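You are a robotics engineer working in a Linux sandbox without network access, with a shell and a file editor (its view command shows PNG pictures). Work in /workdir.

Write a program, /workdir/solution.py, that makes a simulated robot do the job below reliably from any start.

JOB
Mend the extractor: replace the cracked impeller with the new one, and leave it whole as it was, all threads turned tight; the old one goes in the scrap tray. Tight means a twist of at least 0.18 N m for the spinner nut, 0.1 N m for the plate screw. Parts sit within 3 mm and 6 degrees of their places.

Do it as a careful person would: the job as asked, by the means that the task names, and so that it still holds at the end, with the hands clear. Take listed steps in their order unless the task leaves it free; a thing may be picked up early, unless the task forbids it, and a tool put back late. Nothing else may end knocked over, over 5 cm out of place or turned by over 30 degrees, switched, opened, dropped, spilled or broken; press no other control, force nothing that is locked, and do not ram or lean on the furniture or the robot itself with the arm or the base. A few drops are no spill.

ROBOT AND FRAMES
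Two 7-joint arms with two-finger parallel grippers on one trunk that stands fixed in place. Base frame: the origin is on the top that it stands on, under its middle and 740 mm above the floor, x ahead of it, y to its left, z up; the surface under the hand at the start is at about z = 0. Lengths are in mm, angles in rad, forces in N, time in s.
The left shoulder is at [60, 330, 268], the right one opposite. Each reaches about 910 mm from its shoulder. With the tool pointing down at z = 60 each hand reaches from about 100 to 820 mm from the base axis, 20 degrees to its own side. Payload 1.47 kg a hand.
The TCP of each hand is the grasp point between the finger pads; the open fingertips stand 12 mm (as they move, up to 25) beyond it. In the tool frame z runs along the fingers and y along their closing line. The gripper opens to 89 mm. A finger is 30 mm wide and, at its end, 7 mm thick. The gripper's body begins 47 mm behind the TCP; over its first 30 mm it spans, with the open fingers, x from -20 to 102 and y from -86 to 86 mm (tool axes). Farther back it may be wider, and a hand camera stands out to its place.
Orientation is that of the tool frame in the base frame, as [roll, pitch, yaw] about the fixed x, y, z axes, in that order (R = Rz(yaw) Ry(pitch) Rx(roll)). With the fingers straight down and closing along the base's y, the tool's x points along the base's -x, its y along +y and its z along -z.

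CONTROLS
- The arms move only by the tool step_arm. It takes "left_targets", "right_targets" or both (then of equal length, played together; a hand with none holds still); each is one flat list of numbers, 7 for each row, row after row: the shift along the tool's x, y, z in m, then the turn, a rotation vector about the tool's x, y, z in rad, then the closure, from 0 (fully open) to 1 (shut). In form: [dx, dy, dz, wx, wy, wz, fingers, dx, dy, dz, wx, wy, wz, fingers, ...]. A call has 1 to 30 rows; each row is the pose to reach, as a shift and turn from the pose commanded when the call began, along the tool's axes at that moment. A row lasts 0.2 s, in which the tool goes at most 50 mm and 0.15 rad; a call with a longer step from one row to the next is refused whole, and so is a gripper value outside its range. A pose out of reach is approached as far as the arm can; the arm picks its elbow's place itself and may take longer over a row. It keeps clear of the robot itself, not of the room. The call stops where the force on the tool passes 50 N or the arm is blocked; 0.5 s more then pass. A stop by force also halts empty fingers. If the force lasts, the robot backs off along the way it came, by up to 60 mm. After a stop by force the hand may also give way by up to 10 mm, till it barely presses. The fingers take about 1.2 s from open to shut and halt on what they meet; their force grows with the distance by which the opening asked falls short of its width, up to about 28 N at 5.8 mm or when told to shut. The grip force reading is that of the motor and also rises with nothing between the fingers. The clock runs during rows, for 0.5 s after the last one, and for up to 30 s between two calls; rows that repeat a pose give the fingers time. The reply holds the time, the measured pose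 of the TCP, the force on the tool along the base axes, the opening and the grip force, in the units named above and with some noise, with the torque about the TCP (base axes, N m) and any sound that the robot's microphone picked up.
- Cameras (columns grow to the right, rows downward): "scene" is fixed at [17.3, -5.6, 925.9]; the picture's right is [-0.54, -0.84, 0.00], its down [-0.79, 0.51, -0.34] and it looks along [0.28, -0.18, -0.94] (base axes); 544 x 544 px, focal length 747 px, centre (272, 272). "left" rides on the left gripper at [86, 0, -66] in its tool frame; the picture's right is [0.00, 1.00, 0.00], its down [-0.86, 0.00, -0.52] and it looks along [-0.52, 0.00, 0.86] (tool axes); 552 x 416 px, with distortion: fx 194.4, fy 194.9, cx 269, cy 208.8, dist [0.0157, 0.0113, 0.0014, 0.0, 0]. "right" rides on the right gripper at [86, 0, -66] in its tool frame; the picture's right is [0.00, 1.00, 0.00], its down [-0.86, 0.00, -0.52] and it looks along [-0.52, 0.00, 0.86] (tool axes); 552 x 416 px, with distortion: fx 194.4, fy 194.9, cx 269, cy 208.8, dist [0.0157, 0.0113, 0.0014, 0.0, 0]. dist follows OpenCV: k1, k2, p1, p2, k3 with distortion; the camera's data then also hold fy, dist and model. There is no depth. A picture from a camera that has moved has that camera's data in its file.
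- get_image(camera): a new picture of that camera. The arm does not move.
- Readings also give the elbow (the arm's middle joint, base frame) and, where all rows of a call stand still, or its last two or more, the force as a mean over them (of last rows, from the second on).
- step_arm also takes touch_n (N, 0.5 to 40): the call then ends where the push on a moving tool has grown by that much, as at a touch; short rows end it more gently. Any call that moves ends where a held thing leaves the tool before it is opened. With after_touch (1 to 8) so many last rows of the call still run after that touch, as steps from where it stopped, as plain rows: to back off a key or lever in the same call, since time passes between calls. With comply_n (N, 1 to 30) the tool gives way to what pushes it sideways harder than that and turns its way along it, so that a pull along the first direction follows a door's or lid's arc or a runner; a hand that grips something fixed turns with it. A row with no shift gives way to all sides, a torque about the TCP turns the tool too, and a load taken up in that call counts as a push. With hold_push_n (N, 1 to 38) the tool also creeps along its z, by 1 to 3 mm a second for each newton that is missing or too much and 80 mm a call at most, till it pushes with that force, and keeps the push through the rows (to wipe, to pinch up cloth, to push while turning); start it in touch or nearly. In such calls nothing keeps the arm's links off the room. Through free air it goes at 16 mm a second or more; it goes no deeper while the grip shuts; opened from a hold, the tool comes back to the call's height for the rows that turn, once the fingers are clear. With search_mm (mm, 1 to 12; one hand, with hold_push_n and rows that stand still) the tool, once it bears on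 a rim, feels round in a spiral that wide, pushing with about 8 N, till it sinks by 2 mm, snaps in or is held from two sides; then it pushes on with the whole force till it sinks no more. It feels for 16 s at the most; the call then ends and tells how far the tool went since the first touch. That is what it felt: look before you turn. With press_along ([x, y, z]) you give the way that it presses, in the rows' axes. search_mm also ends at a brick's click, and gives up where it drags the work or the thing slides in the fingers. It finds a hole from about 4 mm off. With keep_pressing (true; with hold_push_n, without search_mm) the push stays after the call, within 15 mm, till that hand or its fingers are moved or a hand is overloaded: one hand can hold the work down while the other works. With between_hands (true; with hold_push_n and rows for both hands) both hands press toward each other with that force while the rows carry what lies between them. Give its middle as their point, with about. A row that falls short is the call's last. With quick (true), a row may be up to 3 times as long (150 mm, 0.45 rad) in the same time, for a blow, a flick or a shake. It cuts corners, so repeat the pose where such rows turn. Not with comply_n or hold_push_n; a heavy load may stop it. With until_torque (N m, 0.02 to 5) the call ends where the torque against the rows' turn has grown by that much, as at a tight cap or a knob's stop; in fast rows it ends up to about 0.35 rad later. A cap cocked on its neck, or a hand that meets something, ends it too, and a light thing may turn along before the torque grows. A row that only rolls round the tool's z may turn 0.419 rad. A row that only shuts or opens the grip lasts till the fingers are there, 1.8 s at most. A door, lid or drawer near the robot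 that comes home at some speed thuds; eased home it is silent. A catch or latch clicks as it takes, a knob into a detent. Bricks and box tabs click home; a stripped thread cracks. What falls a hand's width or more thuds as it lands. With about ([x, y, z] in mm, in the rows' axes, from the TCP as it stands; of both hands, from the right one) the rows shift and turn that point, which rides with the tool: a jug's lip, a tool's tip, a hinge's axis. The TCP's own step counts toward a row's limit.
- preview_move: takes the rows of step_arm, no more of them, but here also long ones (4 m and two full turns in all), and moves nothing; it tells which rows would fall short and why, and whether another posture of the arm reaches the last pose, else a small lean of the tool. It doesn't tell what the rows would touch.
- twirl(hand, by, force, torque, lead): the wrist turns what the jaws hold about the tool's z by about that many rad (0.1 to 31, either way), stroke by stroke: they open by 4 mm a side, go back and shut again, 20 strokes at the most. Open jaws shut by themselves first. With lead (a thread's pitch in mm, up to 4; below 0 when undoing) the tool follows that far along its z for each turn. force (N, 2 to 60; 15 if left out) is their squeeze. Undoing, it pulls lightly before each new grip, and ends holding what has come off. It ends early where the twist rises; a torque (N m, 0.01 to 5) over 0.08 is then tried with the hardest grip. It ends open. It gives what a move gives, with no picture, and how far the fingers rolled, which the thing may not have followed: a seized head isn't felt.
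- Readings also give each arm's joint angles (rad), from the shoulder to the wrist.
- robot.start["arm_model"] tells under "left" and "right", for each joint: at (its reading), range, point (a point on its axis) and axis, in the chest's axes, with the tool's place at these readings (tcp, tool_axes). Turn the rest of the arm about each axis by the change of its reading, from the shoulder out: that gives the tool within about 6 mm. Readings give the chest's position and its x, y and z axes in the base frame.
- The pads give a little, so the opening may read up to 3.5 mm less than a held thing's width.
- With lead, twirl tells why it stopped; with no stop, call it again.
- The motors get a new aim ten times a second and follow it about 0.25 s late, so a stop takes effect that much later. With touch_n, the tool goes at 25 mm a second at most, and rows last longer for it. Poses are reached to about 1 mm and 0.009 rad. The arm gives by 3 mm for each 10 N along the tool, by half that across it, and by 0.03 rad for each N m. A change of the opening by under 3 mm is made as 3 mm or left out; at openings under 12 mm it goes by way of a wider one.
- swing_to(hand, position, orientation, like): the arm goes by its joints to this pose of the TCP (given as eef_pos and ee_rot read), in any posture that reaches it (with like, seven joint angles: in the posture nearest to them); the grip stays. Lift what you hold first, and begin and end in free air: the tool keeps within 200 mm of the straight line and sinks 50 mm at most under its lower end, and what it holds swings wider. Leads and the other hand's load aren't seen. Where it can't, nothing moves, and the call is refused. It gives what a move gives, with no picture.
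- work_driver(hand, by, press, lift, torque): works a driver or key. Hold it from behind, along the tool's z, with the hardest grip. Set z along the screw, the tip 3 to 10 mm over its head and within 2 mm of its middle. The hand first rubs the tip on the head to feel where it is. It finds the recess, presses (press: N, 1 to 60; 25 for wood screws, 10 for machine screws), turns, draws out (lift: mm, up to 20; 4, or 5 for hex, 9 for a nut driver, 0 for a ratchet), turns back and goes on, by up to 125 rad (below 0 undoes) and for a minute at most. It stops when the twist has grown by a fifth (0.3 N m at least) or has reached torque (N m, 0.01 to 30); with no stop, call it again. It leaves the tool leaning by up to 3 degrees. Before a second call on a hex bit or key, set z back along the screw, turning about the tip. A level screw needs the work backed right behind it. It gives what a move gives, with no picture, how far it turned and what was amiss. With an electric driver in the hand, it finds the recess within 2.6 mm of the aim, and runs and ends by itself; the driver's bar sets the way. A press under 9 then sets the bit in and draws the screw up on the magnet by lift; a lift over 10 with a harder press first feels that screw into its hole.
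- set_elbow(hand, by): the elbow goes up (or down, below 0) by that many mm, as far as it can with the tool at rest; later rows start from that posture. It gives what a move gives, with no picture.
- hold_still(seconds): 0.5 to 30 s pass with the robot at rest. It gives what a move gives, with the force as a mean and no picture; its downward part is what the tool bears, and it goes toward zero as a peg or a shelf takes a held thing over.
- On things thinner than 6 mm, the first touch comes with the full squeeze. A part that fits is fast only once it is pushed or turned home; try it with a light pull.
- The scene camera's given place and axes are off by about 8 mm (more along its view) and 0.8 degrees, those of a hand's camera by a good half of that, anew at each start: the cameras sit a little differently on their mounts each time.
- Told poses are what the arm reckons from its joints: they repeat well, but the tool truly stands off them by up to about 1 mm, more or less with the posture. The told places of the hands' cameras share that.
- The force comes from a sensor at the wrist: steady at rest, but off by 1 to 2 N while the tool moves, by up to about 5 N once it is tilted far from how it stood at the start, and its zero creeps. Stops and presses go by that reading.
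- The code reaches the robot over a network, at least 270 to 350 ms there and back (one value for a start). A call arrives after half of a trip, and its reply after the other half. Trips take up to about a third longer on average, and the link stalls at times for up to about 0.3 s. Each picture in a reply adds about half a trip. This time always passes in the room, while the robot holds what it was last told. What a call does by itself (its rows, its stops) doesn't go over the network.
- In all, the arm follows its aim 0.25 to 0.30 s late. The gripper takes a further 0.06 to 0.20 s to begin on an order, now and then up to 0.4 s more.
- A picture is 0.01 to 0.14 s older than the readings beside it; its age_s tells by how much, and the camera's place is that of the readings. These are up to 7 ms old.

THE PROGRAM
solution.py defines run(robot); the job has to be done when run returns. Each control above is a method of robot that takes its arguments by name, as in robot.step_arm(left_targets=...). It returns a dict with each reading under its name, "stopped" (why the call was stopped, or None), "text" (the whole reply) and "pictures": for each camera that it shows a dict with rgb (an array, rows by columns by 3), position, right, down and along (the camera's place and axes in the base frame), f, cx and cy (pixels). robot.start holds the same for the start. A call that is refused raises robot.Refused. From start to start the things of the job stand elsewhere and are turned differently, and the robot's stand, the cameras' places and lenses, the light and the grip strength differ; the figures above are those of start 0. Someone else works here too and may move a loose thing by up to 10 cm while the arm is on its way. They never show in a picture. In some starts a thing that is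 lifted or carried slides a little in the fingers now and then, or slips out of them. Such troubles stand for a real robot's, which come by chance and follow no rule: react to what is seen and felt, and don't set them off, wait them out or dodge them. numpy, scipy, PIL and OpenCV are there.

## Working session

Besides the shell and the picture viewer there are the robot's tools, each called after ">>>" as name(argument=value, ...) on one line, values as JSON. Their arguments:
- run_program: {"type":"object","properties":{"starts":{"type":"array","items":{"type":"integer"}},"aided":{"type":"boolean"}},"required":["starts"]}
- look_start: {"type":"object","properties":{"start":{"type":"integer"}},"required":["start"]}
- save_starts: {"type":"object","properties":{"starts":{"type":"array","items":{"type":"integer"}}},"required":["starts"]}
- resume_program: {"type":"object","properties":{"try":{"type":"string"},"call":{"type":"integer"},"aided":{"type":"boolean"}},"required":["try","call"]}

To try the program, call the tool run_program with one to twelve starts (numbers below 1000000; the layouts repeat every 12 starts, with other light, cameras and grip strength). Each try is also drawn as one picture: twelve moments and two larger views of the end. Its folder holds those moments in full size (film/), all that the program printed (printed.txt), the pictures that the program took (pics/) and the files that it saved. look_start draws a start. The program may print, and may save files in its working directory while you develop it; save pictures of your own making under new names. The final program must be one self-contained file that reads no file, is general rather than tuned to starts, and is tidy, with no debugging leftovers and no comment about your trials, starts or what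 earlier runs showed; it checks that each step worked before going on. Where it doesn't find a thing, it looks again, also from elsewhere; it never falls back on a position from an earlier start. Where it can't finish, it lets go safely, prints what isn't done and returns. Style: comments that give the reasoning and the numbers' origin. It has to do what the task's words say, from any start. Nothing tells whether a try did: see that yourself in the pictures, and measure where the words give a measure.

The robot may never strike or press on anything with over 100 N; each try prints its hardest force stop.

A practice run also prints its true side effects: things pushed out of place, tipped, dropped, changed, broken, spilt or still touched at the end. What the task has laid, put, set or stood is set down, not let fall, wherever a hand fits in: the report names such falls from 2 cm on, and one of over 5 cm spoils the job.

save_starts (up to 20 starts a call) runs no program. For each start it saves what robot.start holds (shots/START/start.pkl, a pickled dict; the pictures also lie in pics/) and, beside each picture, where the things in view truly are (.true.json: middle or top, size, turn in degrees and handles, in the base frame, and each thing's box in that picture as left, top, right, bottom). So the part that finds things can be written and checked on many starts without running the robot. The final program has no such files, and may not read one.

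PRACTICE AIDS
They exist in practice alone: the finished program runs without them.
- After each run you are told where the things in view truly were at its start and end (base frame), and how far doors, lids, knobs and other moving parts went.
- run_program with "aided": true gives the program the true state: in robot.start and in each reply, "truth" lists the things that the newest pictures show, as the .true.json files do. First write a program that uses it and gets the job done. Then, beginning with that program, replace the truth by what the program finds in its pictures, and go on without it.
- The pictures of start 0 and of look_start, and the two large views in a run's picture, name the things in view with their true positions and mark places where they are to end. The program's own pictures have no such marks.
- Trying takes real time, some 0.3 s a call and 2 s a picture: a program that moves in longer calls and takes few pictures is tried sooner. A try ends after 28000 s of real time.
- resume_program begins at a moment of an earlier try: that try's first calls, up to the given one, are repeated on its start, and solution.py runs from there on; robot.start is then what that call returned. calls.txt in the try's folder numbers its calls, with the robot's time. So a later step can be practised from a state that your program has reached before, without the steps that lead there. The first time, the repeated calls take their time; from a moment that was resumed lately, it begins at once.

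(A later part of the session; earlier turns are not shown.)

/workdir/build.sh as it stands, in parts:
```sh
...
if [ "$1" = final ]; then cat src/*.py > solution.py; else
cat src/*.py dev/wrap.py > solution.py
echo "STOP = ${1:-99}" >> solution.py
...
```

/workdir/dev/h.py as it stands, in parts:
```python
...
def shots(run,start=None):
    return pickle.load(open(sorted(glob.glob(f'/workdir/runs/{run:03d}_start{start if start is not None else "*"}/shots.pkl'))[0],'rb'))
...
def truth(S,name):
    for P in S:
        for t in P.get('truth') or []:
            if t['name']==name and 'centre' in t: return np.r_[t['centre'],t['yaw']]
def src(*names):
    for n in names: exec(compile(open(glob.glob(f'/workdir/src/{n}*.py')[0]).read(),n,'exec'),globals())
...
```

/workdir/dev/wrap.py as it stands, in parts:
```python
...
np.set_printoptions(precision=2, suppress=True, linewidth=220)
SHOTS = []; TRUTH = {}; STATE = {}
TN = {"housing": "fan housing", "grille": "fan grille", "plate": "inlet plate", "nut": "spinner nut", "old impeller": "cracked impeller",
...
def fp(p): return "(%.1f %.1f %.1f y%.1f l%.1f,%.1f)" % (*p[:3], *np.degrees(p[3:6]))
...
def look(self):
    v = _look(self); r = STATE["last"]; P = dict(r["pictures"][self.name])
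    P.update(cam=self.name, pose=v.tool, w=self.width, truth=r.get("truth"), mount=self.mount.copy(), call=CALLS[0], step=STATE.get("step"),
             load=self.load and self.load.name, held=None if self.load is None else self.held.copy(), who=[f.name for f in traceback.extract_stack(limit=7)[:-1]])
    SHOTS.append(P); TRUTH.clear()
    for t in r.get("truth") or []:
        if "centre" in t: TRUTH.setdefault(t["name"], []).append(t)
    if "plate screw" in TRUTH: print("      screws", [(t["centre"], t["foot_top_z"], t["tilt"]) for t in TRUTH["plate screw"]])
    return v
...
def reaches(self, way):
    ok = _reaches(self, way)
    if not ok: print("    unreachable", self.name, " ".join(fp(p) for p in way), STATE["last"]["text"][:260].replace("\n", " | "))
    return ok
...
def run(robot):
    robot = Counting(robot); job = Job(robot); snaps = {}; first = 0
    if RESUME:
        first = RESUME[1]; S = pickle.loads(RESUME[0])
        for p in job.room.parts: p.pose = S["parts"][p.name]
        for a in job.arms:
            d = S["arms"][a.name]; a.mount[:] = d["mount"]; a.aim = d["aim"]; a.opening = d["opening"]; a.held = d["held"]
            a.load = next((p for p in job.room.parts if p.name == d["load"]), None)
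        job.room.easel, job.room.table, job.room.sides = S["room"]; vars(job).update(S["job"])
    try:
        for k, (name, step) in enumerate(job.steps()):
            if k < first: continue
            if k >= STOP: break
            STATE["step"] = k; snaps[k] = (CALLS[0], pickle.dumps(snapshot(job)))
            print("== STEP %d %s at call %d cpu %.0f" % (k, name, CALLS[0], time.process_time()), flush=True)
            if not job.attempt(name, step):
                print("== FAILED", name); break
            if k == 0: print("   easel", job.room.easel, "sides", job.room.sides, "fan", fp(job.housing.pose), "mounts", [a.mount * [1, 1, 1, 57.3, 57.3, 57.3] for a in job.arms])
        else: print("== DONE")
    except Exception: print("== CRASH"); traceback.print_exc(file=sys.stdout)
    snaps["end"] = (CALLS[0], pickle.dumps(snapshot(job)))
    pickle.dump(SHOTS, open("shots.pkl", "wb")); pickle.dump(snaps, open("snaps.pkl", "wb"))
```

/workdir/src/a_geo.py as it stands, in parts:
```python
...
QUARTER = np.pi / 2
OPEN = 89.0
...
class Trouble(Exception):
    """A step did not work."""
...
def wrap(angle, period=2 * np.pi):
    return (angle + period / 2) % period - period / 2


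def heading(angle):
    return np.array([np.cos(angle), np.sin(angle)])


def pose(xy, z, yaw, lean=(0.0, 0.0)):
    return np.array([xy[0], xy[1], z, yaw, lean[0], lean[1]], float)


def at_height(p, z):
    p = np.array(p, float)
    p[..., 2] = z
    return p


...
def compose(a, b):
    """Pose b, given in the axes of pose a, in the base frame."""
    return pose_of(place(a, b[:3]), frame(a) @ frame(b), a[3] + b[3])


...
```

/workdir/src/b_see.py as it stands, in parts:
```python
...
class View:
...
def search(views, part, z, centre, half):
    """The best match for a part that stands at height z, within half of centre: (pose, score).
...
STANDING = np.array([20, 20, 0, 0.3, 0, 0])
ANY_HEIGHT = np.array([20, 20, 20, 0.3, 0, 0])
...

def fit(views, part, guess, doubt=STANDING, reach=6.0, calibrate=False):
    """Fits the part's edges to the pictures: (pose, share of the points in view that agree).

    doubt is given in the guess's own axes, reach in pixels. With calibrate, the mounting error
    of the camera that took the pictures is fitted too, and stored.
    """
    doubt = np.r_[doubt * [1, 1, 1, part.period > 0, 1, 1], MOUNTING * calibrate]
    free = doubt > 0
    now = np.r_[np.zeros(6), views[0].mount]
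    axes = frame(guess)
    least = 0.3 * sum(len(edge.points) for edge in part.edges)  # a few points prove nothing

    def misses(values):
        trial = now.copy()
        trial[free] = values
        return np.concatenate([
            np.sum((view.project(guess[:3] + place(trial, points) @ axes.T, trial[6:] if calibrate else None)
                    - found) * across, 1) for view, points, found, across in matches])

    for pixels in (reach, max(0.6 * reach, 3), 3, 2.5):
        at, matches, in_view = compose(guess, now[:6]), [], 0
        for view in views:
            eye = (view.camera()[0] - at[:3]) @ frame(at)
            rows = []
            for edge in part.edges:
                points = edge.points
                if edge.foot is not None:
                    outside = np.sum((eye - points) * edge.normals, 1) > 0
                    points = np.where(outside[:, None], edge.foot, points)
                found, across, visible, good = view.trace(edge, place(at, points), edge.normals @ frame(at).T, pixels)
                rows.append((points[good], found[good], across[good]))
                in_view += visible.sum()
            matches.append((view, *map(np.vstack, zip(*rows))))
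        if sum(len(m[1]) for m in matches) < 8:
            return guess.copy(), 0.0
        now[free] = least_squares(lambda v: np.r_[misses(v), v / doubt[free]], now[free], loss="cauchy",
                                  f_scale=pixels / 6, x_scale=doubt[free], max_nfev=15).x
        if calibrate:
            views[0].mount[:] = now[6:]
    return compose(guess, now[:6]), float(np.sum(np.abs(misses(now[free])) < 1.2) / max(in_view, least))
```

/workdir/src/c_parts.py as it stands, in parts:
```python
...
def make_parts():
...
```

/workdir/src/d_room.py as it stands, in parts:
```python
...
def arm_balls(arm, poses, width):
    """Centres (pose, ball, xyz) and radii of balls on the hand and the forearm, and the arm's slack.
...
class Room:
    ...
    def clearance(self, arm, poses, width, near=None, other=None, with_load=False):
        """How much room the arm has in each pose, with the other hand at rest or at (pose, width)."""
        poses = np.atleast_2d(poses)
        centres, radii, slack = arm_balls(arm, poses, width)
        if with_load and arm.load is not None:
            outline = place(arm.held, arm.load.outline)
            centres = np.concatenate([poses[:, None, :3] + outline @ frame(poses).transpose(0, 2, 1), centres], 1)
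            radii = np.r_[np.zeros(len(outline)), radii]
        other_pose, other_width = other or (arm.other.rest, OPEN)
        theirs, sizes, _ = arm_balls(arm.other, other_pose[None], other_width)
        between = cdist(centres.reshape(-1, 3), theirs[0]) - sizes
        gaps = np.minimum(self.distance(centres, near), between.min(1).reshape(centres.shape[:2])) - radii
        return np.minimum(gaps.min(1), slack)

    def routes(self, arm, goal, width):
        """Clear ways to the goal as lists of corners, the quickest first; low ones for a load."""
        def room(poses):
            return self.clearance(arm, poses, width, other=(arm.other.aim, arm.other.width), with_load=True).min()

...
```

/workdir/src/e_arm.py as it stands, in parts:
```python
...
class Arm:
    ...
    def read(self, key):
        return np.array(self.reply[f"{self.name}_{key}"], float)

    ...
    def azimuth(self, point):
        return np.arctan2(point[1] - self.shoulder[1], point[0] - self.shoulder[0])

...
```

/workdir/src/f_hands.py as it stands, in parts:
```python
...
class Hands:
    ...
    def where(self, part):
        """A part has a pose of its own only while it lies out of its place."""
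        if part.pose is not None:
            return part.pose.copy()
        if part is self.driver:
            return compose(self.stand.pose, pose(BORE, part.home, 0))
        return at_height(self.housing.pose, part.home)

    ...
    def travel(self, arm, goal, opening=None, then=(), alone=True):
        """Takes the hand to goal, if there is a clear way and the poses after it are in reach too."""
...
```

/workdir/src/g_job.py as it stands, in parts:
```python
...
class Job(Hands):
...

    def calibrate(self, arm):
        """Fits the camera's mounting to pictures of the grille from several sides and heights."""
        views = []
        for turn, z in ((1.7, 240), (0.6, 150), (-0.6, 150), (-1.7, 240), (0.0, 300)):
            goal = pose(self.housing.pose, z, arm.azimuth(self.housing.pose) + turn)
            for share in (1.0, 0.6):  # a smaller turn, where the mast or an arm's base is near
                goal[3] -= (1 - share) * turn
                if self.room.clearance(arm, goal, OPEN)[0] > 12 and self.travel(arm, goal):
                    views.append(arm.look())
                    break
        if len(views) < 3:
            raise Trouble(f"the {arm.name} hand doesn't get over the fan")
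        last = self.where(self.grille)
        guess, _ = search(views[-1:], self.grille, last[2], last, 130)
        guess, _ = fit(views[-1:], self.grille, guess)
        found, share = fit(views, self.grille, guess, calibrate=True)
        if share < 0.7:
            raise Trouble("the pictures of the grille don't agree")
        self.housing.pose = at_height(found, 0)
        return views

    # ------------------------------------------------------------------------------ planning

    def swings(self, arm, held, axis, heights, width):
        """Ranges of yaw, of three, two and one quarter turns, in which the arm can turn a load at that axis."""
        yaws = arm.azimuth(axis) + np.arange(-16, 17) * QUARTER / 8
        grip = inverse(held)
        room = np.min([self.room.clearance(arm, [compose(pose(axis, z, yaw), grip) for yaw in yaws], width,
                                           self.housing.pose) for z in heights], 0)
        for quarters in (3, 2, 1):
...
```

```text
    fit[41] grille x1 (208.7 -43.3 57.7 y70.6 l0.0,0.0) share 0.91 moved 0.4 err [-5.28  7.7 ] dyaw 0.6 true z [58.0, 89.0] tilt 0
    fit[41] grille x5 (208.6 -44.7 57.7 y70.4 l0.0,0.0) share 0.61 moved 1.4 err [-5.36  6.3 ] dyaw 0.4 true z [58.0, 89.0] tilt 0
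While finding the things: the pictures of the grille don't agree.
  #147 t227 l free_hands n1  (213.5 -51.3 300.0 y-68.2 l-0.1,0.2) F[ 0.6 -0.6 -0.1] Mz-0.01 w88.7  
  #148 t228 r free_hands n1  (300.6 -330.3 390.1 y25.9 l0.0,-0.0) F[-0.6 -0.1  0.3] Mz0.00 w88.7  
  #150 t232 l travel n13  (299.3 330.7 390.3 y-25.8 l0.1,-0.1) F[ 0.3 -0.2  0.2] Mz-0.01 w88.7  
== FAILED finding the things

start 30: the program ran to its end; ended at 227 s after 150 calls; force stops 0; side effects: none; picture: runs/033_start30/film.png
truly, at the start (base frame, mm): fan housing middle [185.0, -31.0, 31.0], turned -36.0 degrees; new impeller middle [210.0, 236.0, 17.0], turned -102.0 degrees; inlet plate middle [175.0, -45.0, 59.0], turned -36.0 degrees; plate screw middle [225.0, -81.0, 51.0], turned -36.0 degrees; fan grille middle [175.0, -45.0, 73.0], turned -36.0 degrees; cracked impeller middle [175.0, -45.0, 29.0], turned -36.0 degrees; scrap tray top [270.0, -271.0, 4.0], turned -83.0 degrees; cross screwdriver middle [198.0, -421.0, 114.0], turned -98.0 degrees; fan leaflet middle [495.0, -136.0, 133.0], turned -89.0 degrees; scrap tray middle [270.0, -271.0, 15.0], turned -83.0 degrees; screwdriver stand middle [170.0, -449.0, 43.0], turned -93.0 degrees
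truly, at the end (base frame, mm): fan housing middle [185.0, -31.0, 31.0], turned -36.0 degrees; new impeller middle [210.0, 236.0, 17.0], turned -102.0 degrees; inlet plate middle [175.0, -45.0, 59.0], turned -36.0 degrees; spinner nut middle [175.0, -45.0, 52.0], turned -36.0 degrees; plate screw middle [225.0, -81.0, 51.0], turned -36.0 degrees; fan grille middle [175.0, -45.0, 73.0], turned -36.0 degrees; cracked impeller middle [175.0, -45.0, 29.0], turned -36.0 degrees; scrap tray top [270.0, -271.0, 4.0], turned -83.0 degrees; cross screwdriver middle [198.0, -421.0, 114.0], turned -98.0 degrees; scrap tray middle [270.0, -271.0, 15.0], turned -83.0 degrees; screwdriver stand middle [170.0, -449.0, 43.0], turned -93.0 degrees; fan leaflet middle [495.0, -136.0, 133.0], turned -89.0 degrees
[126.0, -10.0, 51.0], [42.0, 60.0], 0), ([225.0, -81.0, 51.0], [42.0, 60.0], 0)]
  #125 t190 r travel n10  (174.2 -44.7 239.6 y-29.4 l0.1,-0.1) F[ 0.4  0.2 -0.1] Mz-0.01 w88.8  
      screws [([225.0, -81.0, 51.0], [42.0, 60.0], 0)]
  #128 t194 r travel n15  (174.8 -44.8 299.8 y68.0 l-0.0,0.0) F[ 0.3  0.  -0.1] Mz-0.01 w88.8  
      screws [([126.0, -10.0, 51.0], [42.0, 60.0], 0), ([225.0, -81.0, 51.0], [42.0, 60.0], 0)]
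    search grille (175.0 -45.0 57.7 y55.0 l0.0,0.0) 0.72
    fit[36] grille x1 (175.4 -45.5 57.7 y54.0 l0.0,0.0) share 0.96 moved 0.7 err [ 0.43 -0.52] dyaw 0.0 true z [58.0, 89.0] tilt 0
    fit[36] grille x5 (175.3 -45.4 57.7 y54.0 l0.0,0.0) share 0.92 moved 0.2 err [ 0.27 -0.38] dyaw 0.0 true z [58.0, 89.0] tilt 0
  #131 t199 r travel n11  (299.8 -330.2 390.8 y25.6 l0.0,-0.1) F[ 0.1  0.3 -0.1] Mz-0.01 w88.8  
  #133 t204 l travel n13  (175.1 -45.9 240.1 y24.5 l0.2,-0.1) F[ 0.1  0.2 -0.1] Mz0.00 w88.8  
      screws [([126.0, -10.0, 51.0], [42.0, 60.0], 0), ([225.0, -81.0, 51.0], [42.0, 60.0], 0)]
  #136 t207 l travel n10  (174.9 -45.6 149.8 y-38.7 l0.1,-0.3) F[0.4 0.2 0.4] Mz0.01 w88.8  
      screws [([126.0, -10.0, 51.0], [42.0, 60.0], 0), ([225.0, -81.0, 51.0], [42.0, 60.0], 0)]
  #139 t211 l travel n11  (175.1 -45.7 150.0 y-107.4 l0.1,0.2) F[0.2 0.2 0. ] Mz0.01 w88.8  
      screws [([126.0, -10.0, 51.0], [42.0, 60.0], 0), ([225.0, -81.0, 51.0], [42.0, 60.0], 0)]
  #142 t215 l travel n10  (175.9 -45.2 240.1 y-170.1 l-0.2,-0.1) F[0.4 0.1 0. ] Mz0.01 w88.8  
      screws [([126.0, -10.0, 51.0], [42.0, 60.0], 0), ([225.0, -81.0, 51.0], [42.0, 60.0], 0)]
  #145 t220 l travel n15  (175.4 -45.4 300.2 y-73.0 l-0.0,0.2) F[ 0.4  0.1 -0.1] Mz0.00 w88.8  
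      screws [([126.0, -10.0, 51.0], [42.0, 60.0], 0), ([225.0, -81.0, 51.0], [42.0, 60.0], 0)]
    search grille (175.3 -52.9 57.7 y51.6 l0.0,0.0) 0.67
    fit[41] grille x1 (175.4 -52.4 57.7 y51.4 l0.0,0.0) share 0.96 moved 0.5 err [ 0.37 -7.42] dyaw -2.6 true z [58.0, 89.0] tilt 0
    fit[41] grille x5 (170.5 -50.7 57.7 y6.5 l0.0,0.0) share 0.65 moved 5.1 err [-4.48 -5.72] dyaw 42.5 true z [58.0, 89.0] tilt 0
While finding the things: the pictures of the grille don't agree.
  #147 t222 l free_hands n1  (175.5 -45.4 300.2 y-73.0 l-0.0,0.2) F[ 0.4  0.1 -0.3] Mz0.00 w88.8  
  #148 t223 r free_hands n1  (299.7 -330.0 390.9 y25.6 l0.0,-0.1) F[ 0.   0.4 -0.1] Mz-0.01 w88.8  
  #150 t227 l travel n13  (299.5 330.7 389.7 y-25.9 l-0.2,0.1) F[0.2 0.  0.3] Mz0.01 w88.8  
== FAILED finding the things

start 31: the program ran to its end; ended at 68 s after 50 calls; force stops 0; side effects: none; picture: runs/033_start31/film.png
truly, at the start (base frame, mm): fan housing middle [84.0, 159.0, 31.0], turned -96.0 degrees; new impeller middle [265.0, 260.0, 17.0], turned -82.0 degrees; inlet plate middle [67.0, 160.0, 59.0], turned -96.0 degrees; spinner nut middle [67.0, 160.0, 52.0], turned -96.0 degrees; fan grille middle [67.0, 160.0, 73.0], turned -96.0 degrees; cracked impeller middle [67.0, 160.0, 29.0], turned -96.0 degrees; scrap tray top [276.0, -66.0, 4.0], turned -104.0 degrees; fan leaflet middle [486.0, 38.0, 133.0], turned -94.0 degrees; scrap tray middle [276.0, -66.0, 15.0], turned -104.0 degrees
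truly, at the end (base frame, mm): fan housing middle [84.0, 159.0, 31.0], turned -96.0 degrees; new impeller middle [265.0, 260.0, 17.0], turned -82.0 degrees; inlet plate middle [67.0, 160.0, 59.0], turned -96.0 degrees; spinner nut middle [67.0, 160.0, 52.0], turned -96.0 degrees; fan grille middle [67.0, 160.0, 73.0], turned -96.0 degrees; cracked impeller middle [67.0, 160.0, 29.0], turned -96.0 degrees; scrap tray top [276.0, -66.0, 4.0], turned -104.0 degrees; cross screwdriver middle [58.0, -108.0, 114.0], turned -57.0 degrees; screwdriver stand middle [55.0, -147.0, 43.0], turned -52.0 degrees; scrap tray middle [276.0, -66.0, 15.0], turned -104.0 degrees
1 y186.5 l-0.1,-0.0) (230.0 -80.0 240.1 y120.6 l0.0,0.0) (67.7 159.3 240.1 y54.7 l0.0,0.0) (67.7 159.3 150.0 y54.7 l0.0,0.0) right hand would fall short: row 18, 19, 20 (row 18: the arm would meet the other arm; short by 4.0 mm and 0.0 rad; another posture of the arm reaches the last pose)
    unreachable right (67.6 159.4 240.1 y186.5 l-0.1,-0.0) (230.0 0.0 240.1 y120.6 l0.0,0.0) (67.7 159.3 240.1 y54.7 l0.0,0.0) (67.7 159.3 150.0 y54.7 l0.0,0.0) right hand would fall short: row 14, 15, 16 (row 14: the arm would meet the other arm; short by 4.0 mm and 0.0 rad; another posture of the arm reaches the last pose)
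    unreachable right (67.6 159.4 240.1 y186.5 l-0.1,-0.0) (230.0 80.0 240.1 y120.6 l0.0,0.0) (67.7 159.3 240.1 y54.7 l0.0,0.0) (67.7 159.3 150.0 y54.7 l0.0,0.0) right hand would fall short: row 12, 13, 14 (row 12: the arm would meet the other arm; short by 4.0 mm and 0.0 rad; another posture of the arm reaches the last pose)
    unreachable right (67.6 159.4 240.1 y186.5 l-0.1,-0.0) (230.0 160.0 240.1 y120.6 l0.0,0.0) (67.7 159.3 240.1 y54.7 l0.0,0.0) (67.7 159.3 150.0 y54.7 l0.0,0.0) right hand would fall short: row 12, 13, 14 (row 12: the arm would meet the other arm; short by 4.0 mm and 0.0 rad; another posture of the arm reaches the last pose)
  #46 t63 r travel n30  (68.0 159.2 239.9 y-8.3 l0.2,-0.0) F[-0.1  0.1  0. ] Mz-0.01 w88.8  
      screws [([73.0, 221.0, 51.0], [42.0, 60.0], 0), ([61.0, 100.0, 51.0], [42.0, 60.0], 0)]
  #49 t68 r travel n15  (68.3 159.3 300.7 y88.9 l0.1,-0.1) F[-0.2  0.3 -0.2] Mz0.00 w88.8  
    search grille (65.2 151.8 57.7 y85.9 l0.0,0.0) 0.56
    fit[9] grille x1 (65.9 152.8 57.7 y84.5 l0.0,0.0) share 0.95 moved 1.2 err [-1.07 -7.19] dyaw 0.5 true z [58.0, 89.0] tilt 0
    fit[9] grille x3 (66.1 150.8 57.7 y84.6 l0.0,0.0) share 0.75 moved 2.1 err [-0.9  -9.23] dyaw 0.6 true z [58.0, 89.0] tilt 0
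    fit[9] new impeller x10 (266.1 258.5 0.0 y0.0 l0.0,0.0) share 0.65 moved 1.6 err [ 1.08 -1.53] dyaw 0.0 true z [0.0, 34.0] tilt 0
    fit[9] tray x10 (276.2 -66.4 0.0 y76.2 l0.0,0.0) share 0.52 moved 12.6 err [ 0.2  -0.42] dyaw 0.2 true z [0.0, 30.0] tilt 0
    fit[9] stand x10 (50.8 -146.0 0.0 y-57.9 l0.0,0.0) share 0.31 moved 2.1 err [-4.23  1.01] dyaw -5.9 true z [0.0, 85.0] tilt 0
   easel [390.   50.    0.    6.2   0.    0. ] sides (np.float64(-570.0), np.float64(760.0)) fan (66.1 150.8 0.0 y264.6 l0.0,0.0) mounts [array([ 2.46, -0.04,  7.64,  0.13, -0.03, -0.04]), array([ 0.86, 11.01,  2.16,  1.65, -0.1 , -0.07])]

start 32: the program ran to its end; ended at 72 s after 46 calls; force stops 0; side effects: none; picture: runs/033_start32/film.png
truly, at the start (base frame, mm): fan housing middle [204.0, -123.0, 31.0], turned -44.0 degrees; new impeller middle [289.0, 82.0, 17.0], turned 147.0 degrees; inlet plate middle [192.0, -135.0, 59.0], turned -44.0 degrees; spinner nut middle [192.0, -135.0, 52.0], turned -44.0 degrees; plate screw middle [148.0, -93.0, 51.0], turned -44.0 degrees; fan grille middle [192.0, -135.0, 73.0], turned -44.0 degrees; cracked impeller middle [192.0, -135.0, 29.0], turned -44.0 degrees; scrap tray top [233.0, -438.0, 4.0], turned -102.0 degrees; fan leaflet middle [504.0, -170.0, 133.0], turned -93.0 degrees; scrap tray middle [233.0, -438.0, 15.0], turned -102.0 degrees
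truly, at the end (base frame, mm): fan housing middle [204.0, -123.0, 31.0], turned -44.0 degrees; new impeller middle [289.0, 82.0, 17.0], turned 147.0 degrees; inlet plate middle [192.0, -135.0, 59.0], turned -44.0 degrees; spinner nut middle [192.0, -135.0, 52.0], turned -44.0 degrees; plate screw middle [148.0, -93.0, 51.0], turned -44.0 degrees; plate screw middle [235.0, -178.0, 51.0], turned -44.0 degrees; fan grille middle [192.0, -135.0, 73.0], turned -44.0 degrees; cracked impeller middle [192.0, -135.0, 29.0], turned -44.0 degrees; scrap tray top [233.0, -438.0, 4.0], turned -102.0 degrees; fan leaflet middle [504.0, -170.0, 133.0], turned -93.0 degrees; scrap tray middle [233.0, -438.0, 15.0], turned -102.0 degrees; cross screwdriver middle [44.0, -508.0, 114.0], turned -84.0 degrees
 60.0], 0)]
  #28 t47 r travel n15  (188.1 -133.0 299.8 y57.1 l0.1,-0.0) F[-0.1  0.1 -0.3] Mz0.00 w88.8  
      screws [([148.0, -93.0, 51.0], [42.0, 60.0], 0), ([235.0, -178.0, 51.0], [42.0, 60.0], 0)]
    search grille (185.0 -135.0 57.7 y44.7 l0.0,0.0) 0.67
    fit[8] grille x1 (186.0 -135.9 57.7 y45.8 l0.0,0.0) share 0.96 moved 1.3 err [-6.05 -0.92] dyaw -0.2 true z [58.0, 89.0] tilt 0
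    fit[8] grille x5 (191.6 -135.5 57.7 y45.9 l0.0,0.0) share 0.93 moved 5.7 err [-0.4  -0.47] dyaw -0.1 true z [58.0, 89.0] tilt 0
  #31 t51 r travel n9  (300.4 -330.3 390.6 y25.6 l0.1,0.1) F[-0.4  0.3 -0.3] Mz-0.01 w88.8  
  #33 t55 l travel n15  (191.3 -135.7 239.8 y23.2 l0.1,0.1) F[ 0.  -0.2 -0.1] Mz0.00 w88.8  
      screws [([148.0, -93.0, 51.0], [42.0, 60.0], 0), ([235.0, -178.0, 51.0], [42.0, 60.0], 0)]
  #36 t59 l travel n10  (191.7 -135.3 149.8 y-39.6 l-0.0,-0.4) F[ 0.1 -0.2  0.1] Mz0.00 w88.8  
      screws [([148.0, -93.0, 51.0], [42.0, 60.0], 0), ([235.0, -178.0, 51.0], [42.0, 60.0], 0)]
  #39 t63 l travel n11  (191.7 -135.6 150.0 y-108.5 l0.1,0.1) F[ 0.  -0.4  0. ] Mz-0.01 w88.8  
      screws [([148.0, -93.0, 51.0], [42.0, 60.0], 0), ([235.0, -178.0, 51.0], [42.0, 60.0], 0)]
  #42 t66 l travel n10  (192.7 -135.2 240.4 y-171.8 l0.2,-0.1) F[ 0.  -0.3  0.1] Mz-0.01 w88.8  
      screws [([148.0, -93.0, 51.0], [42.0, 60.0], 0), ([235.0, -178.0, 51.0], [42.0, 60.0], 0)]
  #45 t71 l travel n15  (191.4 -135.4 299.9 y-74.1 l-0.2,0.1) F[ 0.1 -0.3  0.1] Mz0.00 w88.8  
      screws [([148.0, -93.0, 51.0], [42.0, 60.0], 0), ([235.0, -178.0, 51.0], [42.0, 60.0], 0)]
    search grille (194.1 -138.0 57.7 y44.7 l0.0,0.0) 0.64
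    fit[13] grille x1 (193.3 -137.6 57.7 y45.9 l0.0,0.0) share 0.98 moved 0.9 err [ 1.32 -2.64] dyaw -0.1 true z [58.0, 89.0] tilt 0
    fit[13] grille x5 (192.7 -135.4 57.7 y45.8 l0.0,0.0) share 0.91 moved 2.4 err [ 0.68 -0.36] dyaw -0.2 true z [58.0, 89.0] tilt 0
    fit[13] new impeller x14 (289.3 79.6 0.0 y0.0 l0.0,0.0) share 0.87 moved 6.4 err [ 0.27 -2.42] dyaw 0.0 true z [0.0, 34.0] tilt 0
    fit[13] tray x14 (233.6 -438.2 0.0 y78.2 l0.0,0.0) share 0.83 moved 6.4 err [ 0.55 -0.2 ] dyaw 0.2 true z [0.0, 30.0] tilt 0
    fit[13] stand x14 (16.9 -542.2 0.0 y-78.3 l0.0,0.0) share 0.43 moved 16.4 
   easel [ 410.   -150.      0.      6.24    0.      0.  ] sides (np.float64(-760.0), np.float64(555.0)) fan (192.7 -135.4 0.0 y315.8 l0.0,0.0) mounts [array([-0.99,  1.49,  2.92,  0.02,  0.16,  0.15]), array([ 4.68, -2.97, -0.96,  0.07, -0.03, -0.13])]

start 33: the program ran to its end; ended at 146 s after 96 calls; force stops 0; side effects: none; picture: runs/033_start33/film.png
truly, at the start (base frame, mm): fan housing middle [191.0, 111.0, 31.0], turned -97.0 degrees; new impeller middle [215.0, 406.0, 17.0], turned -167.0 degrees; inlet plate middle [174.0, 113.0, 59.0], turned -97.0 degrees; spinner nut middle [174.0, 113.0, 52.0], turned -97.0 degrees; plate screw middle [166.0, 53.0, 51.0], turned -97.0 degrees; fan grille middle [174.0, 113.0, 73.0], turned -97.0 degrees; cracked impeller middle [174.0, 113.0, 29.0], turned -97.0 degrees; scrap tray top [246.0, -119.0, 4.0], turned -89.0 degrees; fan leaflet middle [472.0, 102.0, 133.0], turned -99.0 degrees; scrap tray middle [246.0, -119.0, 15.0], turned -89.0 degrees; cross screwdriver middle [133.0, -106.0, 114.0], turned -97.0 degrees
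truly, at the end (base frame, mm): fan housing middle [191.0, 111.0, 31.0], turned -97.0 degrees; new impeller middle [215.0, 406.0, 17.0], turned -167.0 degrees; inlet plate middle [174.0, 113.0, 59.0], turned -97.0 degrees; spinner nut middle [174.0, 113.0, 52.0], turned -97.0 degrees; plate screw middle [166.0, 53.0, 51.0], turned -97.0 degrees; fan grille middle [174.0, 113.0, 73.0], turned -97.0 degrees; cracked impeller middle [174.0, 113.0, 29.0], turned -97.0 degrees; scrap tray top [246.0, -119.0, 4.0], turned -89.0 degrees; cross screwdriver middle [133.0, -106.0, 114.0], turned -97.0 degrees; fan leaflet middle [472.0, 102.0, 133.0], turned -99.0 degrees; screwdriver stand middle [105.0, -134.0, 43.0], turned -92.0 degrees; scrap tray middle [246.0, -119.0, 15.0], turned -89.0 degrees
 [([181.0, 174.0, 51.0], [42.0, 60.0], 0), ([166.0, 53.0, 51.0], [42.0, 60.0], 0)]
  #78 t121 r travel n15  (175.5 114.9 300.5 y75.3 l0.2,-0.2) F[0.  0.1 0.1] Mz-0.01 w88.8  
      screws [([166.0, 53.0, 51.0], [42.0, 60.0], 0)]
    search grille (175.0 115.0 57.7 y82.5 l0.0,0.0) 0.33
    fit[22] grille x1 (173.5 117.4 57.7 y82.5 l0.0,0.0) share 0.49 moved 2.8 err [-0.54  4.4 ] dyaw -0.5 true z [58.0, 89.0] tilt 0
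    fit[22] grille x5 (174.4 113.6 57.7 y82.0 l0.0,0.0) share 0.92 moved 3.9 err [0.4  0.59] dyaw -1.0 true z [58.0, 89.0] tilt 0
  #81 t126 r travel n14  (299.9 -330.3 390.3 y25.9 l-0.2,0.1) F[-0.1  0.3 -0.1] Mz-0.01 w88.8  
  #83 t129 l travel n10  (174.5 113.6 240.1 y35.2 l0.1,-0.2) F[0.2 0.3 0.2] Mz0.00 w88.8  
      screws [([181.0, 174.0, 51.0], [42.0, 60.0], 0), ([166.0, 53.0, 51.0], [42.0, 60.0], 0)]
  #86 t133 l travel n10  (174.2 113.1 150.2 y-27.8 l-0.1,0.1) F[0.  0.3 0.2] Mz0.00 w88.8  
      screws [([181.0, 174.0, 51.0], [42.0, 60.0], 0), ([166.0, 53.0, 51.0], [42.0, 60.0], 0)]
  #89 t137 l travel n11  (174.6 113.6 150.1 y-96.4 l-0.0,0.0) F[0.2 0.4 0.1] Mz0.00 w88.8  
      screws [([181.0, 174.0, 51.0], [42.0, 60.0], 0), ([166.0, 53.0, 51.0], [42.0, 60.0], 0)]
  #92 t141 l travel n10  (174.6 114.0 240.0 y-159.5 l-0.0,0.3) F[-0.1  0.   0.1] Mz0.00 w88.8  
      screws [([181.0, 174.0, 51.0], [42.0, 60.0], 0), ([166.0, 53.0, 51.0], [42.0, 60.0], 0)]
  #95 t145 l travel n15  (174.4 113.8 300.3 y-62.0 l-0.1,-0.2) F[-0.2  0.   0. ] Mz0.00 w88.8  
      screws [([166.0, 53.0, 51.0], [42.0, 60.0], 0)]
    search grille (174.4 113.6 57.7 y82.5 l0.0,0.0) 0.69
    fit[27] grille x1 (175.1 114.2 57.7 y82.3 l0.0,0.0) share 0.97 moved 1.0 err [1.11 1.22] dyaw -0.7 true z [58.0, 89.0] tilt 0
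    fit[27] grille x5 (174.7 114.2 57.7 y82.3 l0.0,0.0) share 0.90 moved 0.4 err [0.75 1.25] dyaw -0.7 true z [58.0, 89.0] tilt 0
    fit[27] new impeller x14 (218.9 404.9 0.0 y0.0 l0.0,0.0) share 0.89 moved 0.9 err [ 3.92 -1.13] dyaw 0.0 true z [0.0, 34.0] tilt 0
    fit[27] tray x14 (245.0 -118.3 0.0 y90.3 l0.0,0.0) share 0.75 moved 7.0 err [-1.04  0.74] dyaw -0.7 true z [0.0, 30.0] tilt 0
    fit[27] stand x14 (103.6 -132.1 0.0 y-92.5 l0.0,0.0) share 0.65 moved 9.0 err [-1.38  1.86] dyaw -0.5 true z [0.0, 85.0] tilt 0
   easel [380.   125.     0.     6.12   0.     0.  ] sides (np.float64(-570.0), np.float64(760.0)) fan (174.7 114.2 0.0 y262.3 l0.0,0.0) mounts [array([0.41, 0.56, 2.35, 0.38, 0.14, 0.06]), array([-3.09, -4.06, 13.56,  0.02,  0.07,  0.22])]

start 34: the program ran to its end; ended at 73 s after 46 calls; force stops 0; side effects: none; picture: runs/033_start34/film.png
truly, at the start (base frame, mm): fan housing middle [89.0, -154.0, 31.0], turned -87.0 degrees; new impeller middle [133.0, 2.0, 17.0], turned 165.0 degrees; inlet plate middle [72.0, -155.0, 59.0], turned -87.0 degrees; fan grille middle [72.0, -155.0, 73.0], turned -87.0 degrees; cracked impeller middle [72.0, -155.0, 29.0], turned -87.0 degrees; scrap tray top [227.0, -358.0, 4.0], turned -82.0 degrees; fan leaflet middle [437.0, -250.0, 133.0], turned -85.0 degrees; cross screwdriver middle [70.0, -464.0, 114.0], turned -94.0 degrees; scrap tray middle [227.0, -358.0, 15.0], turned -82.0 degrees; screwdriver stand middle [43.0, -494.0, 43.0], turned -90.0 degrees
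truly, at the end (base frame, mm): fan housing middle [89.0, -154.0, 31.0], turned -87.0 degrees; new impeller middle [133.0, 2.0, 17.0], turned 165.0 degrees; inlet plate middle [72.0, -155.0, 59.0], turned -87.0 degrees; fan grille middle [72.0, -155.0, 73.0], turned -87.0 degrees; cracked impeller middle [72.0, -155.0, 29.0], turned -87.0 degrees; scrap tray top [227.0, -358.0, 4.0], turned -82.0 degrees; fan leaflet middle [437.0, -250.0, 133.0], turned -85.0 degrees; cross screwdriver middle [70.0, -464.0, 114.0], turned -94.0 degrees; scrap tray middle [227.0, -358.0, 15.0], turned -82.0 degrees; screwdriver stand middle [43.0, -494.0, 43.0], turned -90.0 degrees
4, 0.0] rad about the base axes)
    unreachable left (71.7 -154.8 150.0 y-54.2 l-0.0,0.0) (230.0 0.0 150.0 y-88.6 l0.0,0.0) (71.6 -154.8 150.0 y-123.0 l0.0,0.0) (71.6 -154.8 150.0 y-123.0 l0.0,0.0) left hand would fall short: row 13, 14 (row 13: the arm would meet the other arm; short by 19.0 mm and 0.052 rad; no clear posture reaches the last pose from here; it does with the tool turned by [-0.227, 0.14, 0.0] rad about the base axes)
    unreachable left (71.7 -154.8 150.0 y-54.2 l-0.0,0.0) (230.0 -80.0 150.0 y-67.5 l0.0,0.0) (71.6 -154.8 150.0 y-123.0 l0.0,0.0) (71.6 -154.8 150.0 y-123.0 l0.0,0.0) left hand would fall short: row 11, 12 (row 11: the arm would meet the other arm; short by 21.0 mm and 0.122 rad; no clear posture reaches the last pose from here; it does with the tool turned by [-0.227, 0.14, 0.0] rad about the base axes)
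    unreachable left (71.7 -154.8 180.0 y-54.2 l-0.0,0.0) (150.0 -80.0 180.0 y-88.6 l0.0,0.0) (71.6 -154.8 180.0 y-123.0 l0.0,0.0) (71.6 -154.8 150.0 y-123.0 l0.0,0.0) left hand would fall short: row 7, 8 (row 7: the arm would meet the other arm; short by 26.0 mm and 0.157 rad; no clear posture reaches the last pose from here; it does with the tool turned by [-0.227, 0.14, 0.0] rad about the base axes)
  #42 t68 l travel n25  (71.8 -154.9 239.3 y-186.1 l0.0,0.1) F[ 0.1  0.1 -0.2] Mz0.01 w88.8  
      screws [([69.0, -94.0, 51.0], [42.0, 60.0], 0), ([75.0, -216.0, 51.0], [42.0, 60.0], 0)]
  #45 t72 l travel n15  (71.4 -155.4 299.6 y-88.6 l-0.2,-0.2) F[-0.1 -0.3  0.1] Mz0.00 w88.8  
    search grille (79.1 -147.3 57.7 y3.4 l0.0,0.0) 0.74
    fit[10] grille x1 (79.0 -147.2 57.7 y3.1 l0.0,0.0) share 0.96 moved 0.1 err [7.05 7.79] dyaw 0.1 true z [58.0, 89.0] tilt 0
    fit[10] grille x4 (76.4 -148.2 57.7 y-0.1 l0.0,0.0) share 0.74 moved 2.8 err [4.43 6.78] dyaw -3.1 true z [58.0, 89.0] tilt 0
    fit[10] new impeller x11 (133.1 1.5 0.0 y0.0 l0.0,0.0) share 0.60 moved 4.2 err [ 0.09 -0.5 ] dyaw 0.0 true z [0.0, 34.0] tilt 0
    fit[10] tray x11 (224.9 -357.0 0.0 y98.0 l0.0,0.0) share 0.69 moved 3.3 err [-2.11  1.01] dyaw -0.0 true z [0.0, 30.0] tilt 0
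    fit[10] stand x11 (39.1 -492.5 0.0 y-89.6 l0.0,0.0) share 0.32 moved 16.0 err [-3.91  1.5 ] dyaw 0.4 true z [0.0, 85.0] tilt 0
   easel [ 340.   -260.      0.      0.08    0.      0.  ] sides (np.float64(-760.0), np.float64(600.0)) fan (76.4 -148.2 0.0 y269.9 l0.0,0.0) mounts [array([-1.34, -5.77, -1.9 , -1.06, -0.11,  3.45]), array([ 0.09, -1.17,  2.05,  0.21,  0.08,  0.04])]

start 35: the program ran to its end; ended at 71 s after 46 calls; force stops 0; side effects: none; picture: runs/033_start35/film.png
truly, at the start (base frame, mm): fan housing middle [231.0, -185.0, 31.0], turned -87.0 degrees; new impeller middle [176.0, 11.0, 17.0], turned 114.0 degrees; inlet plate middle [214.0, -186.0, 59.0], turned -87.0 degrees; spinner nut middle [214.0, -186.0, 52.0], turned -87.0 degrees; plate screw middle [218.0, -247.0, 51.0], turned -87.0 degrees; fan grille middle [214.0, -186.0, 73.0], turned -87.0 degrees; cracked impeller middle [214.0, -186.0, 29.0], turned -87.0 degrees; scrap tray top [271.0, -408.0, 4.0], turned -91.0 degrees; fan leaflet middle [497.0, -119.0, 133.0], turned -84.0 degrees; scrap tray middle [271.0, -408.0, 15.0], turned -91.0 degrees
truly, at the end (base frame, mm): fan housing middle [231.0, -185.0, 31.0], turned -87.0 degrees; new impeller middle [176.0, 11.0, 17.0], turned 114.0 degrees; inlet plate middle [214.0, -186.0, 59.0], turned -87.0 degrees; plate screw middle [218.0, -247.0, 51.0], turned -87.0 degrees; fan grille middle [214.0, -186.0, 73.0], turned -87.0 degrees; cracked impeller middle [214.0, -186.0, 29.0], turned -87.0 degrees; scrap tray top [271.0, -408.0, 4.0], turned -91.0 degrees; cross screwdriver middle [120.0, -485.0, 114.0], turned -87.0 degrees; fan leaflet middle [497.0, -119.0, 133.0], turned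 -84.0 degrees; scrap tray middle [271.0, -408.0, 15.0], turned -91.0 degrees; screwdriver stand middle [98.0, -518.0, 43.0], turned -82.0 degrees
0], 0)]
  #28 t46 r travel n15  (210.2 -185.1 300.6 y43.8 l0.1,-0.1) F[ 0.1 -0.1 -0.3] Mz-0.01 w88.7  
      screws [([211.0, -125.0, 51.0], [42.0, 60.0], 0)]
    search grille (210.0 -185.0 57.7 y3.4 l0.0,0.0) 0.58
    fit[8] grille x1 (212.3 -184.1 57.7 y3.4 l0.0,0.0) share 0.55 moved 2.4 err [-1.74  1.93] dyaw 0.4 true z [58.0, 89.0] tilt 0
    fit[8] grille x5 (213.9 -185.9 57.7 y3.7 l0.0,0.0) share 0.92 moved 2.5 err [-0.06  0.11] dyaw 0.7 true z [58.0, 89.0] tilt 0
  #31 t50 r travel n7  (299.7 -329.8 390.4 y25.9 l-0.1,-0.1) F[ 0.3 -0.1  0. ] Mz0.01 w88.7  
  #33 t54 l travel n16  (213.2 -185.3 239.4 y23.9 l-0.1,0.1) F[ 0.5  0.4 -0.6] Mz0.00 w88.7  
      screws [([211.0, -125.0, 51.0], [42.0, 60.0], 0), ([218.0, -247.0, 51.0], [42.0, 60.0], 0)]
  #36 t58 l travel n10  (213.7 -185.8 150.1 y-39.0 l0.0,-0.1) F[ 0.2  0.3 -0.4] Mz0.01 w88.7  
      screws [([211.0, -125.0, 51.0], [42.0, 60.0], 0), ([218.0, -247.0, 51.0], [42.0, 60.0], 0)]
  #39 t62 l travel n11  (213.8 -185.6 149.8 y-107.9 l-0.1,0.0) F[ 0.8  0.2 -0.3] Mz0.01 w88.7  
      screws [([211.0, -125.0, 51.0], [42.0, 60.0], 0), ([218.0, -247.0, 51.0], [42.0, 60.0], 0)]
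  #42 t66 l travel n10  (214.2 -185.9 240.0 y-170.8 l0.1,-0.1) F[ 0.6  0.7 -0.5] Mz0.01 w88.7  
      screws [([211.0, -125.0, 51.0], [42.0, 60.0], 0), ([218.0, -247.0, 51.0], [42.0, 60.0], 0)]
  #45 t71 l travel n15  (213.5 -186.1 300.1 y-73.4 l0.1,0.1) F[ 0.5  0.1 -0.5] Mz0.01 w88.7  
      screws [([211.0, -125.0, 51.0], [42.0, 60.0], 0), ([218.0, -247.0, 51.0], [42.0, 60.0], 0)]
    search grille (211.4 -188.4 57.7 y3.4 l0.0,0.0) 0.59
    fit[13] grille x1 (213.8 -188.7 57.7 y3.1 l0.0,0.0) share 0.54 moved 2.4 err [-0.23 -2.69] dyaw 0.1 true z [58.0, 89.0] tilt 0
    fit[13] grille x5 (213.0 -185.1 57.7 y3.0 l0.0,0.0) share 0.93 moved 3.7 err [-0.96  0.9 ] dyaw -0.0 true z [58.0, 89.0] tilt 0
    fit[13] new impeller x14 (175.8 9.6 0.0 y0.0 l0.0,0.0) share 0.83 moved 5.9 err [-0.2  -1.43] dyaw 0.0 true z [0.0, 34.0] tilt 0
    fit[13] tray x14 (272.1 -406.7 0.0 y89.5 l0.0,0.0) share 0.68 moved 4.4 err [1.15 1.31] dyaw 0.5 true z [0.0, 30.0] tilt 0
    fit[13] stand x14 (95.7 -519.5 0.0 y-81.4 l0.0,0.0) share 0.45 moved 10.9 err [-2.33 -1.49] dyaw 0.6 true z [0.0, 85.0] tilt 0
   easel [ 400.   -130.      0.      0.12    0.      0.  ] sides (np.float64(-760.0), np.float64(540.0)) fan (213.0 -185.1 0.0 y273.0 l0.0,0.0) mounts [array([-1.18,  0.57, 10.09,  0.22, -0.  ,  0.  ]), array([-1.61, -3.18,  9.43,  0.32,  0.78,  0.08])]
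```

```bash
cd /workdir; python3 - <<'E'
p='src/b_see.py'; s=open(p).read()
s=s.replace('''def fit(views, part, guess, doubt=STANDING, reach=6.0, calibrate=False):
    """Fits the part's edges to the pictures: (pose, share of the points in view that agree).

    doubt is given in the guess's own axes, reach in pixels. With calibrate, the mounting error
    of the camera that took the pictures is fitted too, and stored.
    """
''','''def fit(views, part, guess, doubt=STANDING, reach=6.0, seems_at=None):
    """Fits the part's edges to the pictures: (pose, share of the points in view that agree).

    doubt is given in the guess's own axes, reach in pixels. Given the pose at which the part
    seems to be in each picture, the mounting error of their camera is fitted too, and stored.
    """
    calibrate = seems_at is not None
''')
s=s.replace('''        at, matches, in_view = compose(guess, now[:6]), [], 0
        for view in views:
''','''        matches, in_view = [], 0
        for view, at in zip(views, seems_at or [compose(guess, now[:6])] * len(views)):
''')
s=s.replace('''        now[free] = least_squares(lambda v: np.r_[misses(v), v / doubt[free]], now[free], loss="cauchy",
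                                  f_scale=pixels / 6, x_scale=doubt[free], max_nfev=15).x
''','''        now[free] = least_squares(lambda v: np.r_[misses(v), v / doubt[free]], now[free], f_scale=pixels / 6,
                                  loss="soft_l1" if seems_at else "cauchy", x_scale=doubt[free], max_nfev=15).x
        seems_at = None
''')
open(p,'w').write(s)

p='src/g_job.py'; s=open(p).read()
a=s.index('    def calibrate(self'); b=s.index('    # ------------------------------------------------------------------------------ planning')
s=s[:a]+'''    def calibrate(self, arm):
        """Fits the camera's mounting to pictures of the grille from several sides and heights."""
        views, seems_at, last = [], [], self.where(self.grille)
        for turn, z in ((0.0, 300), (1.7, 240), (0.6, 150), (-0.6, 150), (-1.7, 240)):
            for ahead in (0, 50, 100):  # farther out, where the mast or an arm's base is near
                goal = pose(last[:2] + [ahead, 0], z, arm.azimuth(last) + turn)
                if self.room.clearance(arm, goal, OPEN)[0] > 12 and self.travel(arm, goal):
                    view = arm.look()
                    at, share = seeming_pose(view, self.grille, last, 25 if views else 130)
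                    if share > 0.7:
                        views.append(view)
                        seems_at.append(at)
                        last = at_height(at, last[2])
                    break
        found, share = fit(views, self.grille, last, seems_at=seems_at) if len(views) > 2 else (None, 0)
        if share < 0.8:
            raise Trouble(f"the {arm.name} camera's pictures of the grille don't agree")
        self.housing.pose = at_height(found, 0)
        return views

'''+s[b:]
open(p,'w').write(s)

p='src/b_see.py'; s=open(p).read()
s=s.rstrip('\n')+'''


def seeming_pose(view, part, near, half):
    """Where a camera that isn't calibrated shows the part, at whatever height: (pose, share)."""
    guess, _ = max((search([view], part, near[2] + up, near, half) for up in (-10, -5, 0, 5, 10)), key=lambda s: s[1])
    guess[3] = near[3] + wrap(guess[3] - near[3], part.period)
    return fit([view], part, guess, ANY_HEIGHT, 4)


'''
open(p,'w').write(s)

p='src/d_room.py'; s=open(p).read()
s=s.replace('''        theirs, sizes, _ = arm_balls(arm.other, other_pose[None], other_width)
        between = cdist(centres.reshape(-1, 3), theirs[0]) - sizes
''','''        theirs, sizes, _ = arm_balls(arm.other, other_pose[None], other_width)
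        # Its upper arm starts from a link that stands out toward the robot's middle.
        link = arm.other.shoulder + [*(80 * heading(arm.other.azimuth(other_pose) - arm.other.side * QUARTER)), 5]
        theirs = np.vstack([theirs[0], np.linspace(link, theirs[0, -1], 4)])
        between = cdist(centres.reshape(-1, 3), theirs) - np.r_[sizes, np.full(4, 60)]
''')
open(p,'w').write(s)

p='dev/wrap.py'; s=open(p).read()
s=s.replace('''SHOTS = [];''','''_print = print; LOG = open("log.txt", "w")
def print(*a, **k):
    _print(*a, file=LOG, flush=True)
    if str(a[0]).startswith(("While", "== FAIL", "== CRASH", "== DONE", "Not done")): _print(*a)
SHOTS = [];''').replace('traceback.print_exc(file=sys.stdout)','print(traceback.format_exc()); _print(traceback.format_exc()[-500:])')
s=s.replace('''if "plate screw" in TRUTH:''','''if "plate screw" in TRUTH and STATE.get("step", 0) > 2:''').replace('[:260]','[:150]').replace('" ".join(fp(p) for p in way)','len(way), fp(way[-1])')
open(p,'w').write(s)
E
cat > dev/e26.py <<'E'
import sys; sys.path.insert(0,'/workdir/dev')
import h; from h import *
src('a','b','c','d'); globals().update(vars(h))
parts={p.name:p for p in make_parts()}
G=parts['grille']; out={}
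for st in range(24,36):
    S=shots(33,st); T=truth(S,'fan grille'); last=pose(T[:2]+[4,-5],57.7,np.radians(T[3]+1))
    n=next((i for i in range(5,len(S)) if 'calibrate' not in S[i]['who'] and 'calibrate' in S[i-1]['who']),len(S))
    M={}
    for cam in('left','right'):
        m=np.zeros(6); V=[view(P,m) for P in S if P['cam']==cam and 'calibrate' in P['who']][:5]
        t=time.time(); R=[seeming_pose(v,G,last,25) for v in V]
        ok=[k for k,r in enumerate(R) if r[1]>.7]
        if len(ok)<2: print(st,cam,'none'); continue
        p,s=fit([V[k] for k in ok],G,last,seems_at=[R[k][0] for k in ok]); M[cam]=m
        print(st,cam,np.array([r[1] for r in R]),'->',p[:2]-T[:2],np.degrees(p[3]).round(1)-T[3],round(s,2),m*[1,1,1,57.3,57.3,57.3],'%.1fs'%(time.time()-t))
    out[st]=M
pickle.dump(out,open('dev/m33.pkl','wb'))
E
python3 dev/e26.py | cut -c1-170
```

```text
24 left [0.94 0.82 0.87 0.9  0.97] -> [-0.1  0.8] 0.7000000000000028 0.89 [ 1.7  -3.85  5.88 -0.8   0.29  0.04] 5.6s
24 right [0.94 0.89 0.82 0.94 0.96] -> [ 0.24 -0.27] 0.4000000000000057 0.92 [ 1.38  1.53  3.54 -0.14  0.29 -0.01] 5.1s
25 left [0.9  0.87 0.73 0.9  0.94] -> [-1.06  1.85] -0.8999999999999986 0.91 [ 3.05  5.36  9.55 -0.21  0.11  0.08] 5.0s
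25 right [0.92 0.81 0.85 0.96 0.93] -> [-0.58  0.35] -0.3999999999999986 0.9 [ 2.77 -3.73  3.66 -0.07  0.54  0.05] 4.8s
26 left [0.93 0.87 0.67 0.95 0.97] -> [-0.87  0.13] 0.20000000000000284 0.93 [ 0.26  0.29  6.13  0.48 -0.24 -0.09] 4.7s
26 right [0.92 0.86 0.82 0.9  0.94] -> [ 0.5  -0.67] 0.29999999999999716 0.89 [-1.39  0.8  11.38  0.05 -0.24 -0.05] 5.0s
27 left [0.94 0.88 0.93 0.94 0.95] -> [ 0.74 -0.36] -0.09999999999999432 0.94 [-1.61  3.38  1.93  0.06 -0.45 -0.01] 5.2s
27 right [0.93 0.92 0.89 0.97 0.96] -> [-0.22 -0.25] -0.29999999999999716 0.94 [-1.04  0.2  -6.46  0.36  0.02  0.54] 5.1s
28 left none
28 right [0.96 0.89 0.85 0.9  0.96] -> [-0.16  0.12] 0.6000000000000014 0.91 [-6.32 -9.13  2.38  0.14  0.08  0.03] 5.1s
29 left [0.91 0.88 0.91 0.86 0.91] -> [-1.9  -0.32] -0.29999999999999716 0.9 [ 5.56 -2.83 -8.26  0.2  -0.37 -0.09] 5.0s
29 right [0.92 0.8  0.93 0.95 0.97] -> [-0.   -0.15] -0.5999999999999943 0.91 [-1.08 -7.13  2.99 -0.31  0.03  0.65] 5.4s
30 left [0.93 0.87 0.81 0.93 0.93] -> [-0.32  0.34] -0.29999999999999716 0.89 [ 3.43  1.47  6.03 -0.38 -0.54 -0.03] 5.4s
30 right [0.95 0.88 0.92 0.94 0.96] -> [ 0.27 -0.27] 0.10000000000000142 0.93 [ 3.62  1.99 -1.71  0.2  -0.13 -0.1 ] 5.1s
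31 left [0.94 0.92 0.97] -> [ 0.71 -0.67] 0.20000000000000284 0.94 [ 2.46 -0.04  7.64  0.13 -0.03 -0.04] 3.0s
31 right [0.91 0.92 0.95] -> [0.02 0.68] 0.5999999999999943 0.93 [ 2.25 -3.16 -4.27  0.63 -0.21 -0.11] 2.9s
32 left [0.95 0.89 0.85 0.92 0.96] -> [ 0.68 -0.36] -0.20000000000000284 0.91 [-0.99  1.49  2.92  0.02  0.16  0.15] 4.9s
32 right [0.93 0.88 0.9  0.95 0.96] -> [-0.4  -0.47] -0.10000000000000142 0.93 [ 4.67 -2.97 -0.96  0.07 -0.03 -0.13] 4.9s
33 left [0.9  0.9  0.91 0.89 0.96] -> [0.71 1.32] -0.5999999999999943 0.91 [ 0.62  0.18  2.49  0.32  0.08 -0.01] 4.9s
33 right [0.94 0.83 0.89 0.93 0.97] -> [0.28 0.54] -0.9000000000000057 0.91 [-3.3  -3.99 13.48  0.03  0.12  0.11] 4.7s
34 left [0.94 0.87 0.94 0.96] -> [-0.47  1.52] 0.5999999999999943 0.93 [ 2.28 -2.58 -3.87  0.46  0.99 -0.04] 3.8s
34 right [0.93 0.81 0.96] -> [-1.16  5.22] -3.5999999999999943 0.71 [35.21 15.54  7.63  4.37 -6.83  0.  ] 2.9s
35 left [0.97 0.87 0.9  0.93 0.96] -> [-0.96  0.9 ] 0.0 0.93 [-1.18  0.57 10.09  0.22 -0.    0.  ] 4.8s
35 right [0.91 0.87 0.89 0.96 0.95] -> [-0.06  0.11] 0.7000000000000028 0.92 [-1.61 -3.18  9.43  0.32  0.78  0.08] 4.7s
```

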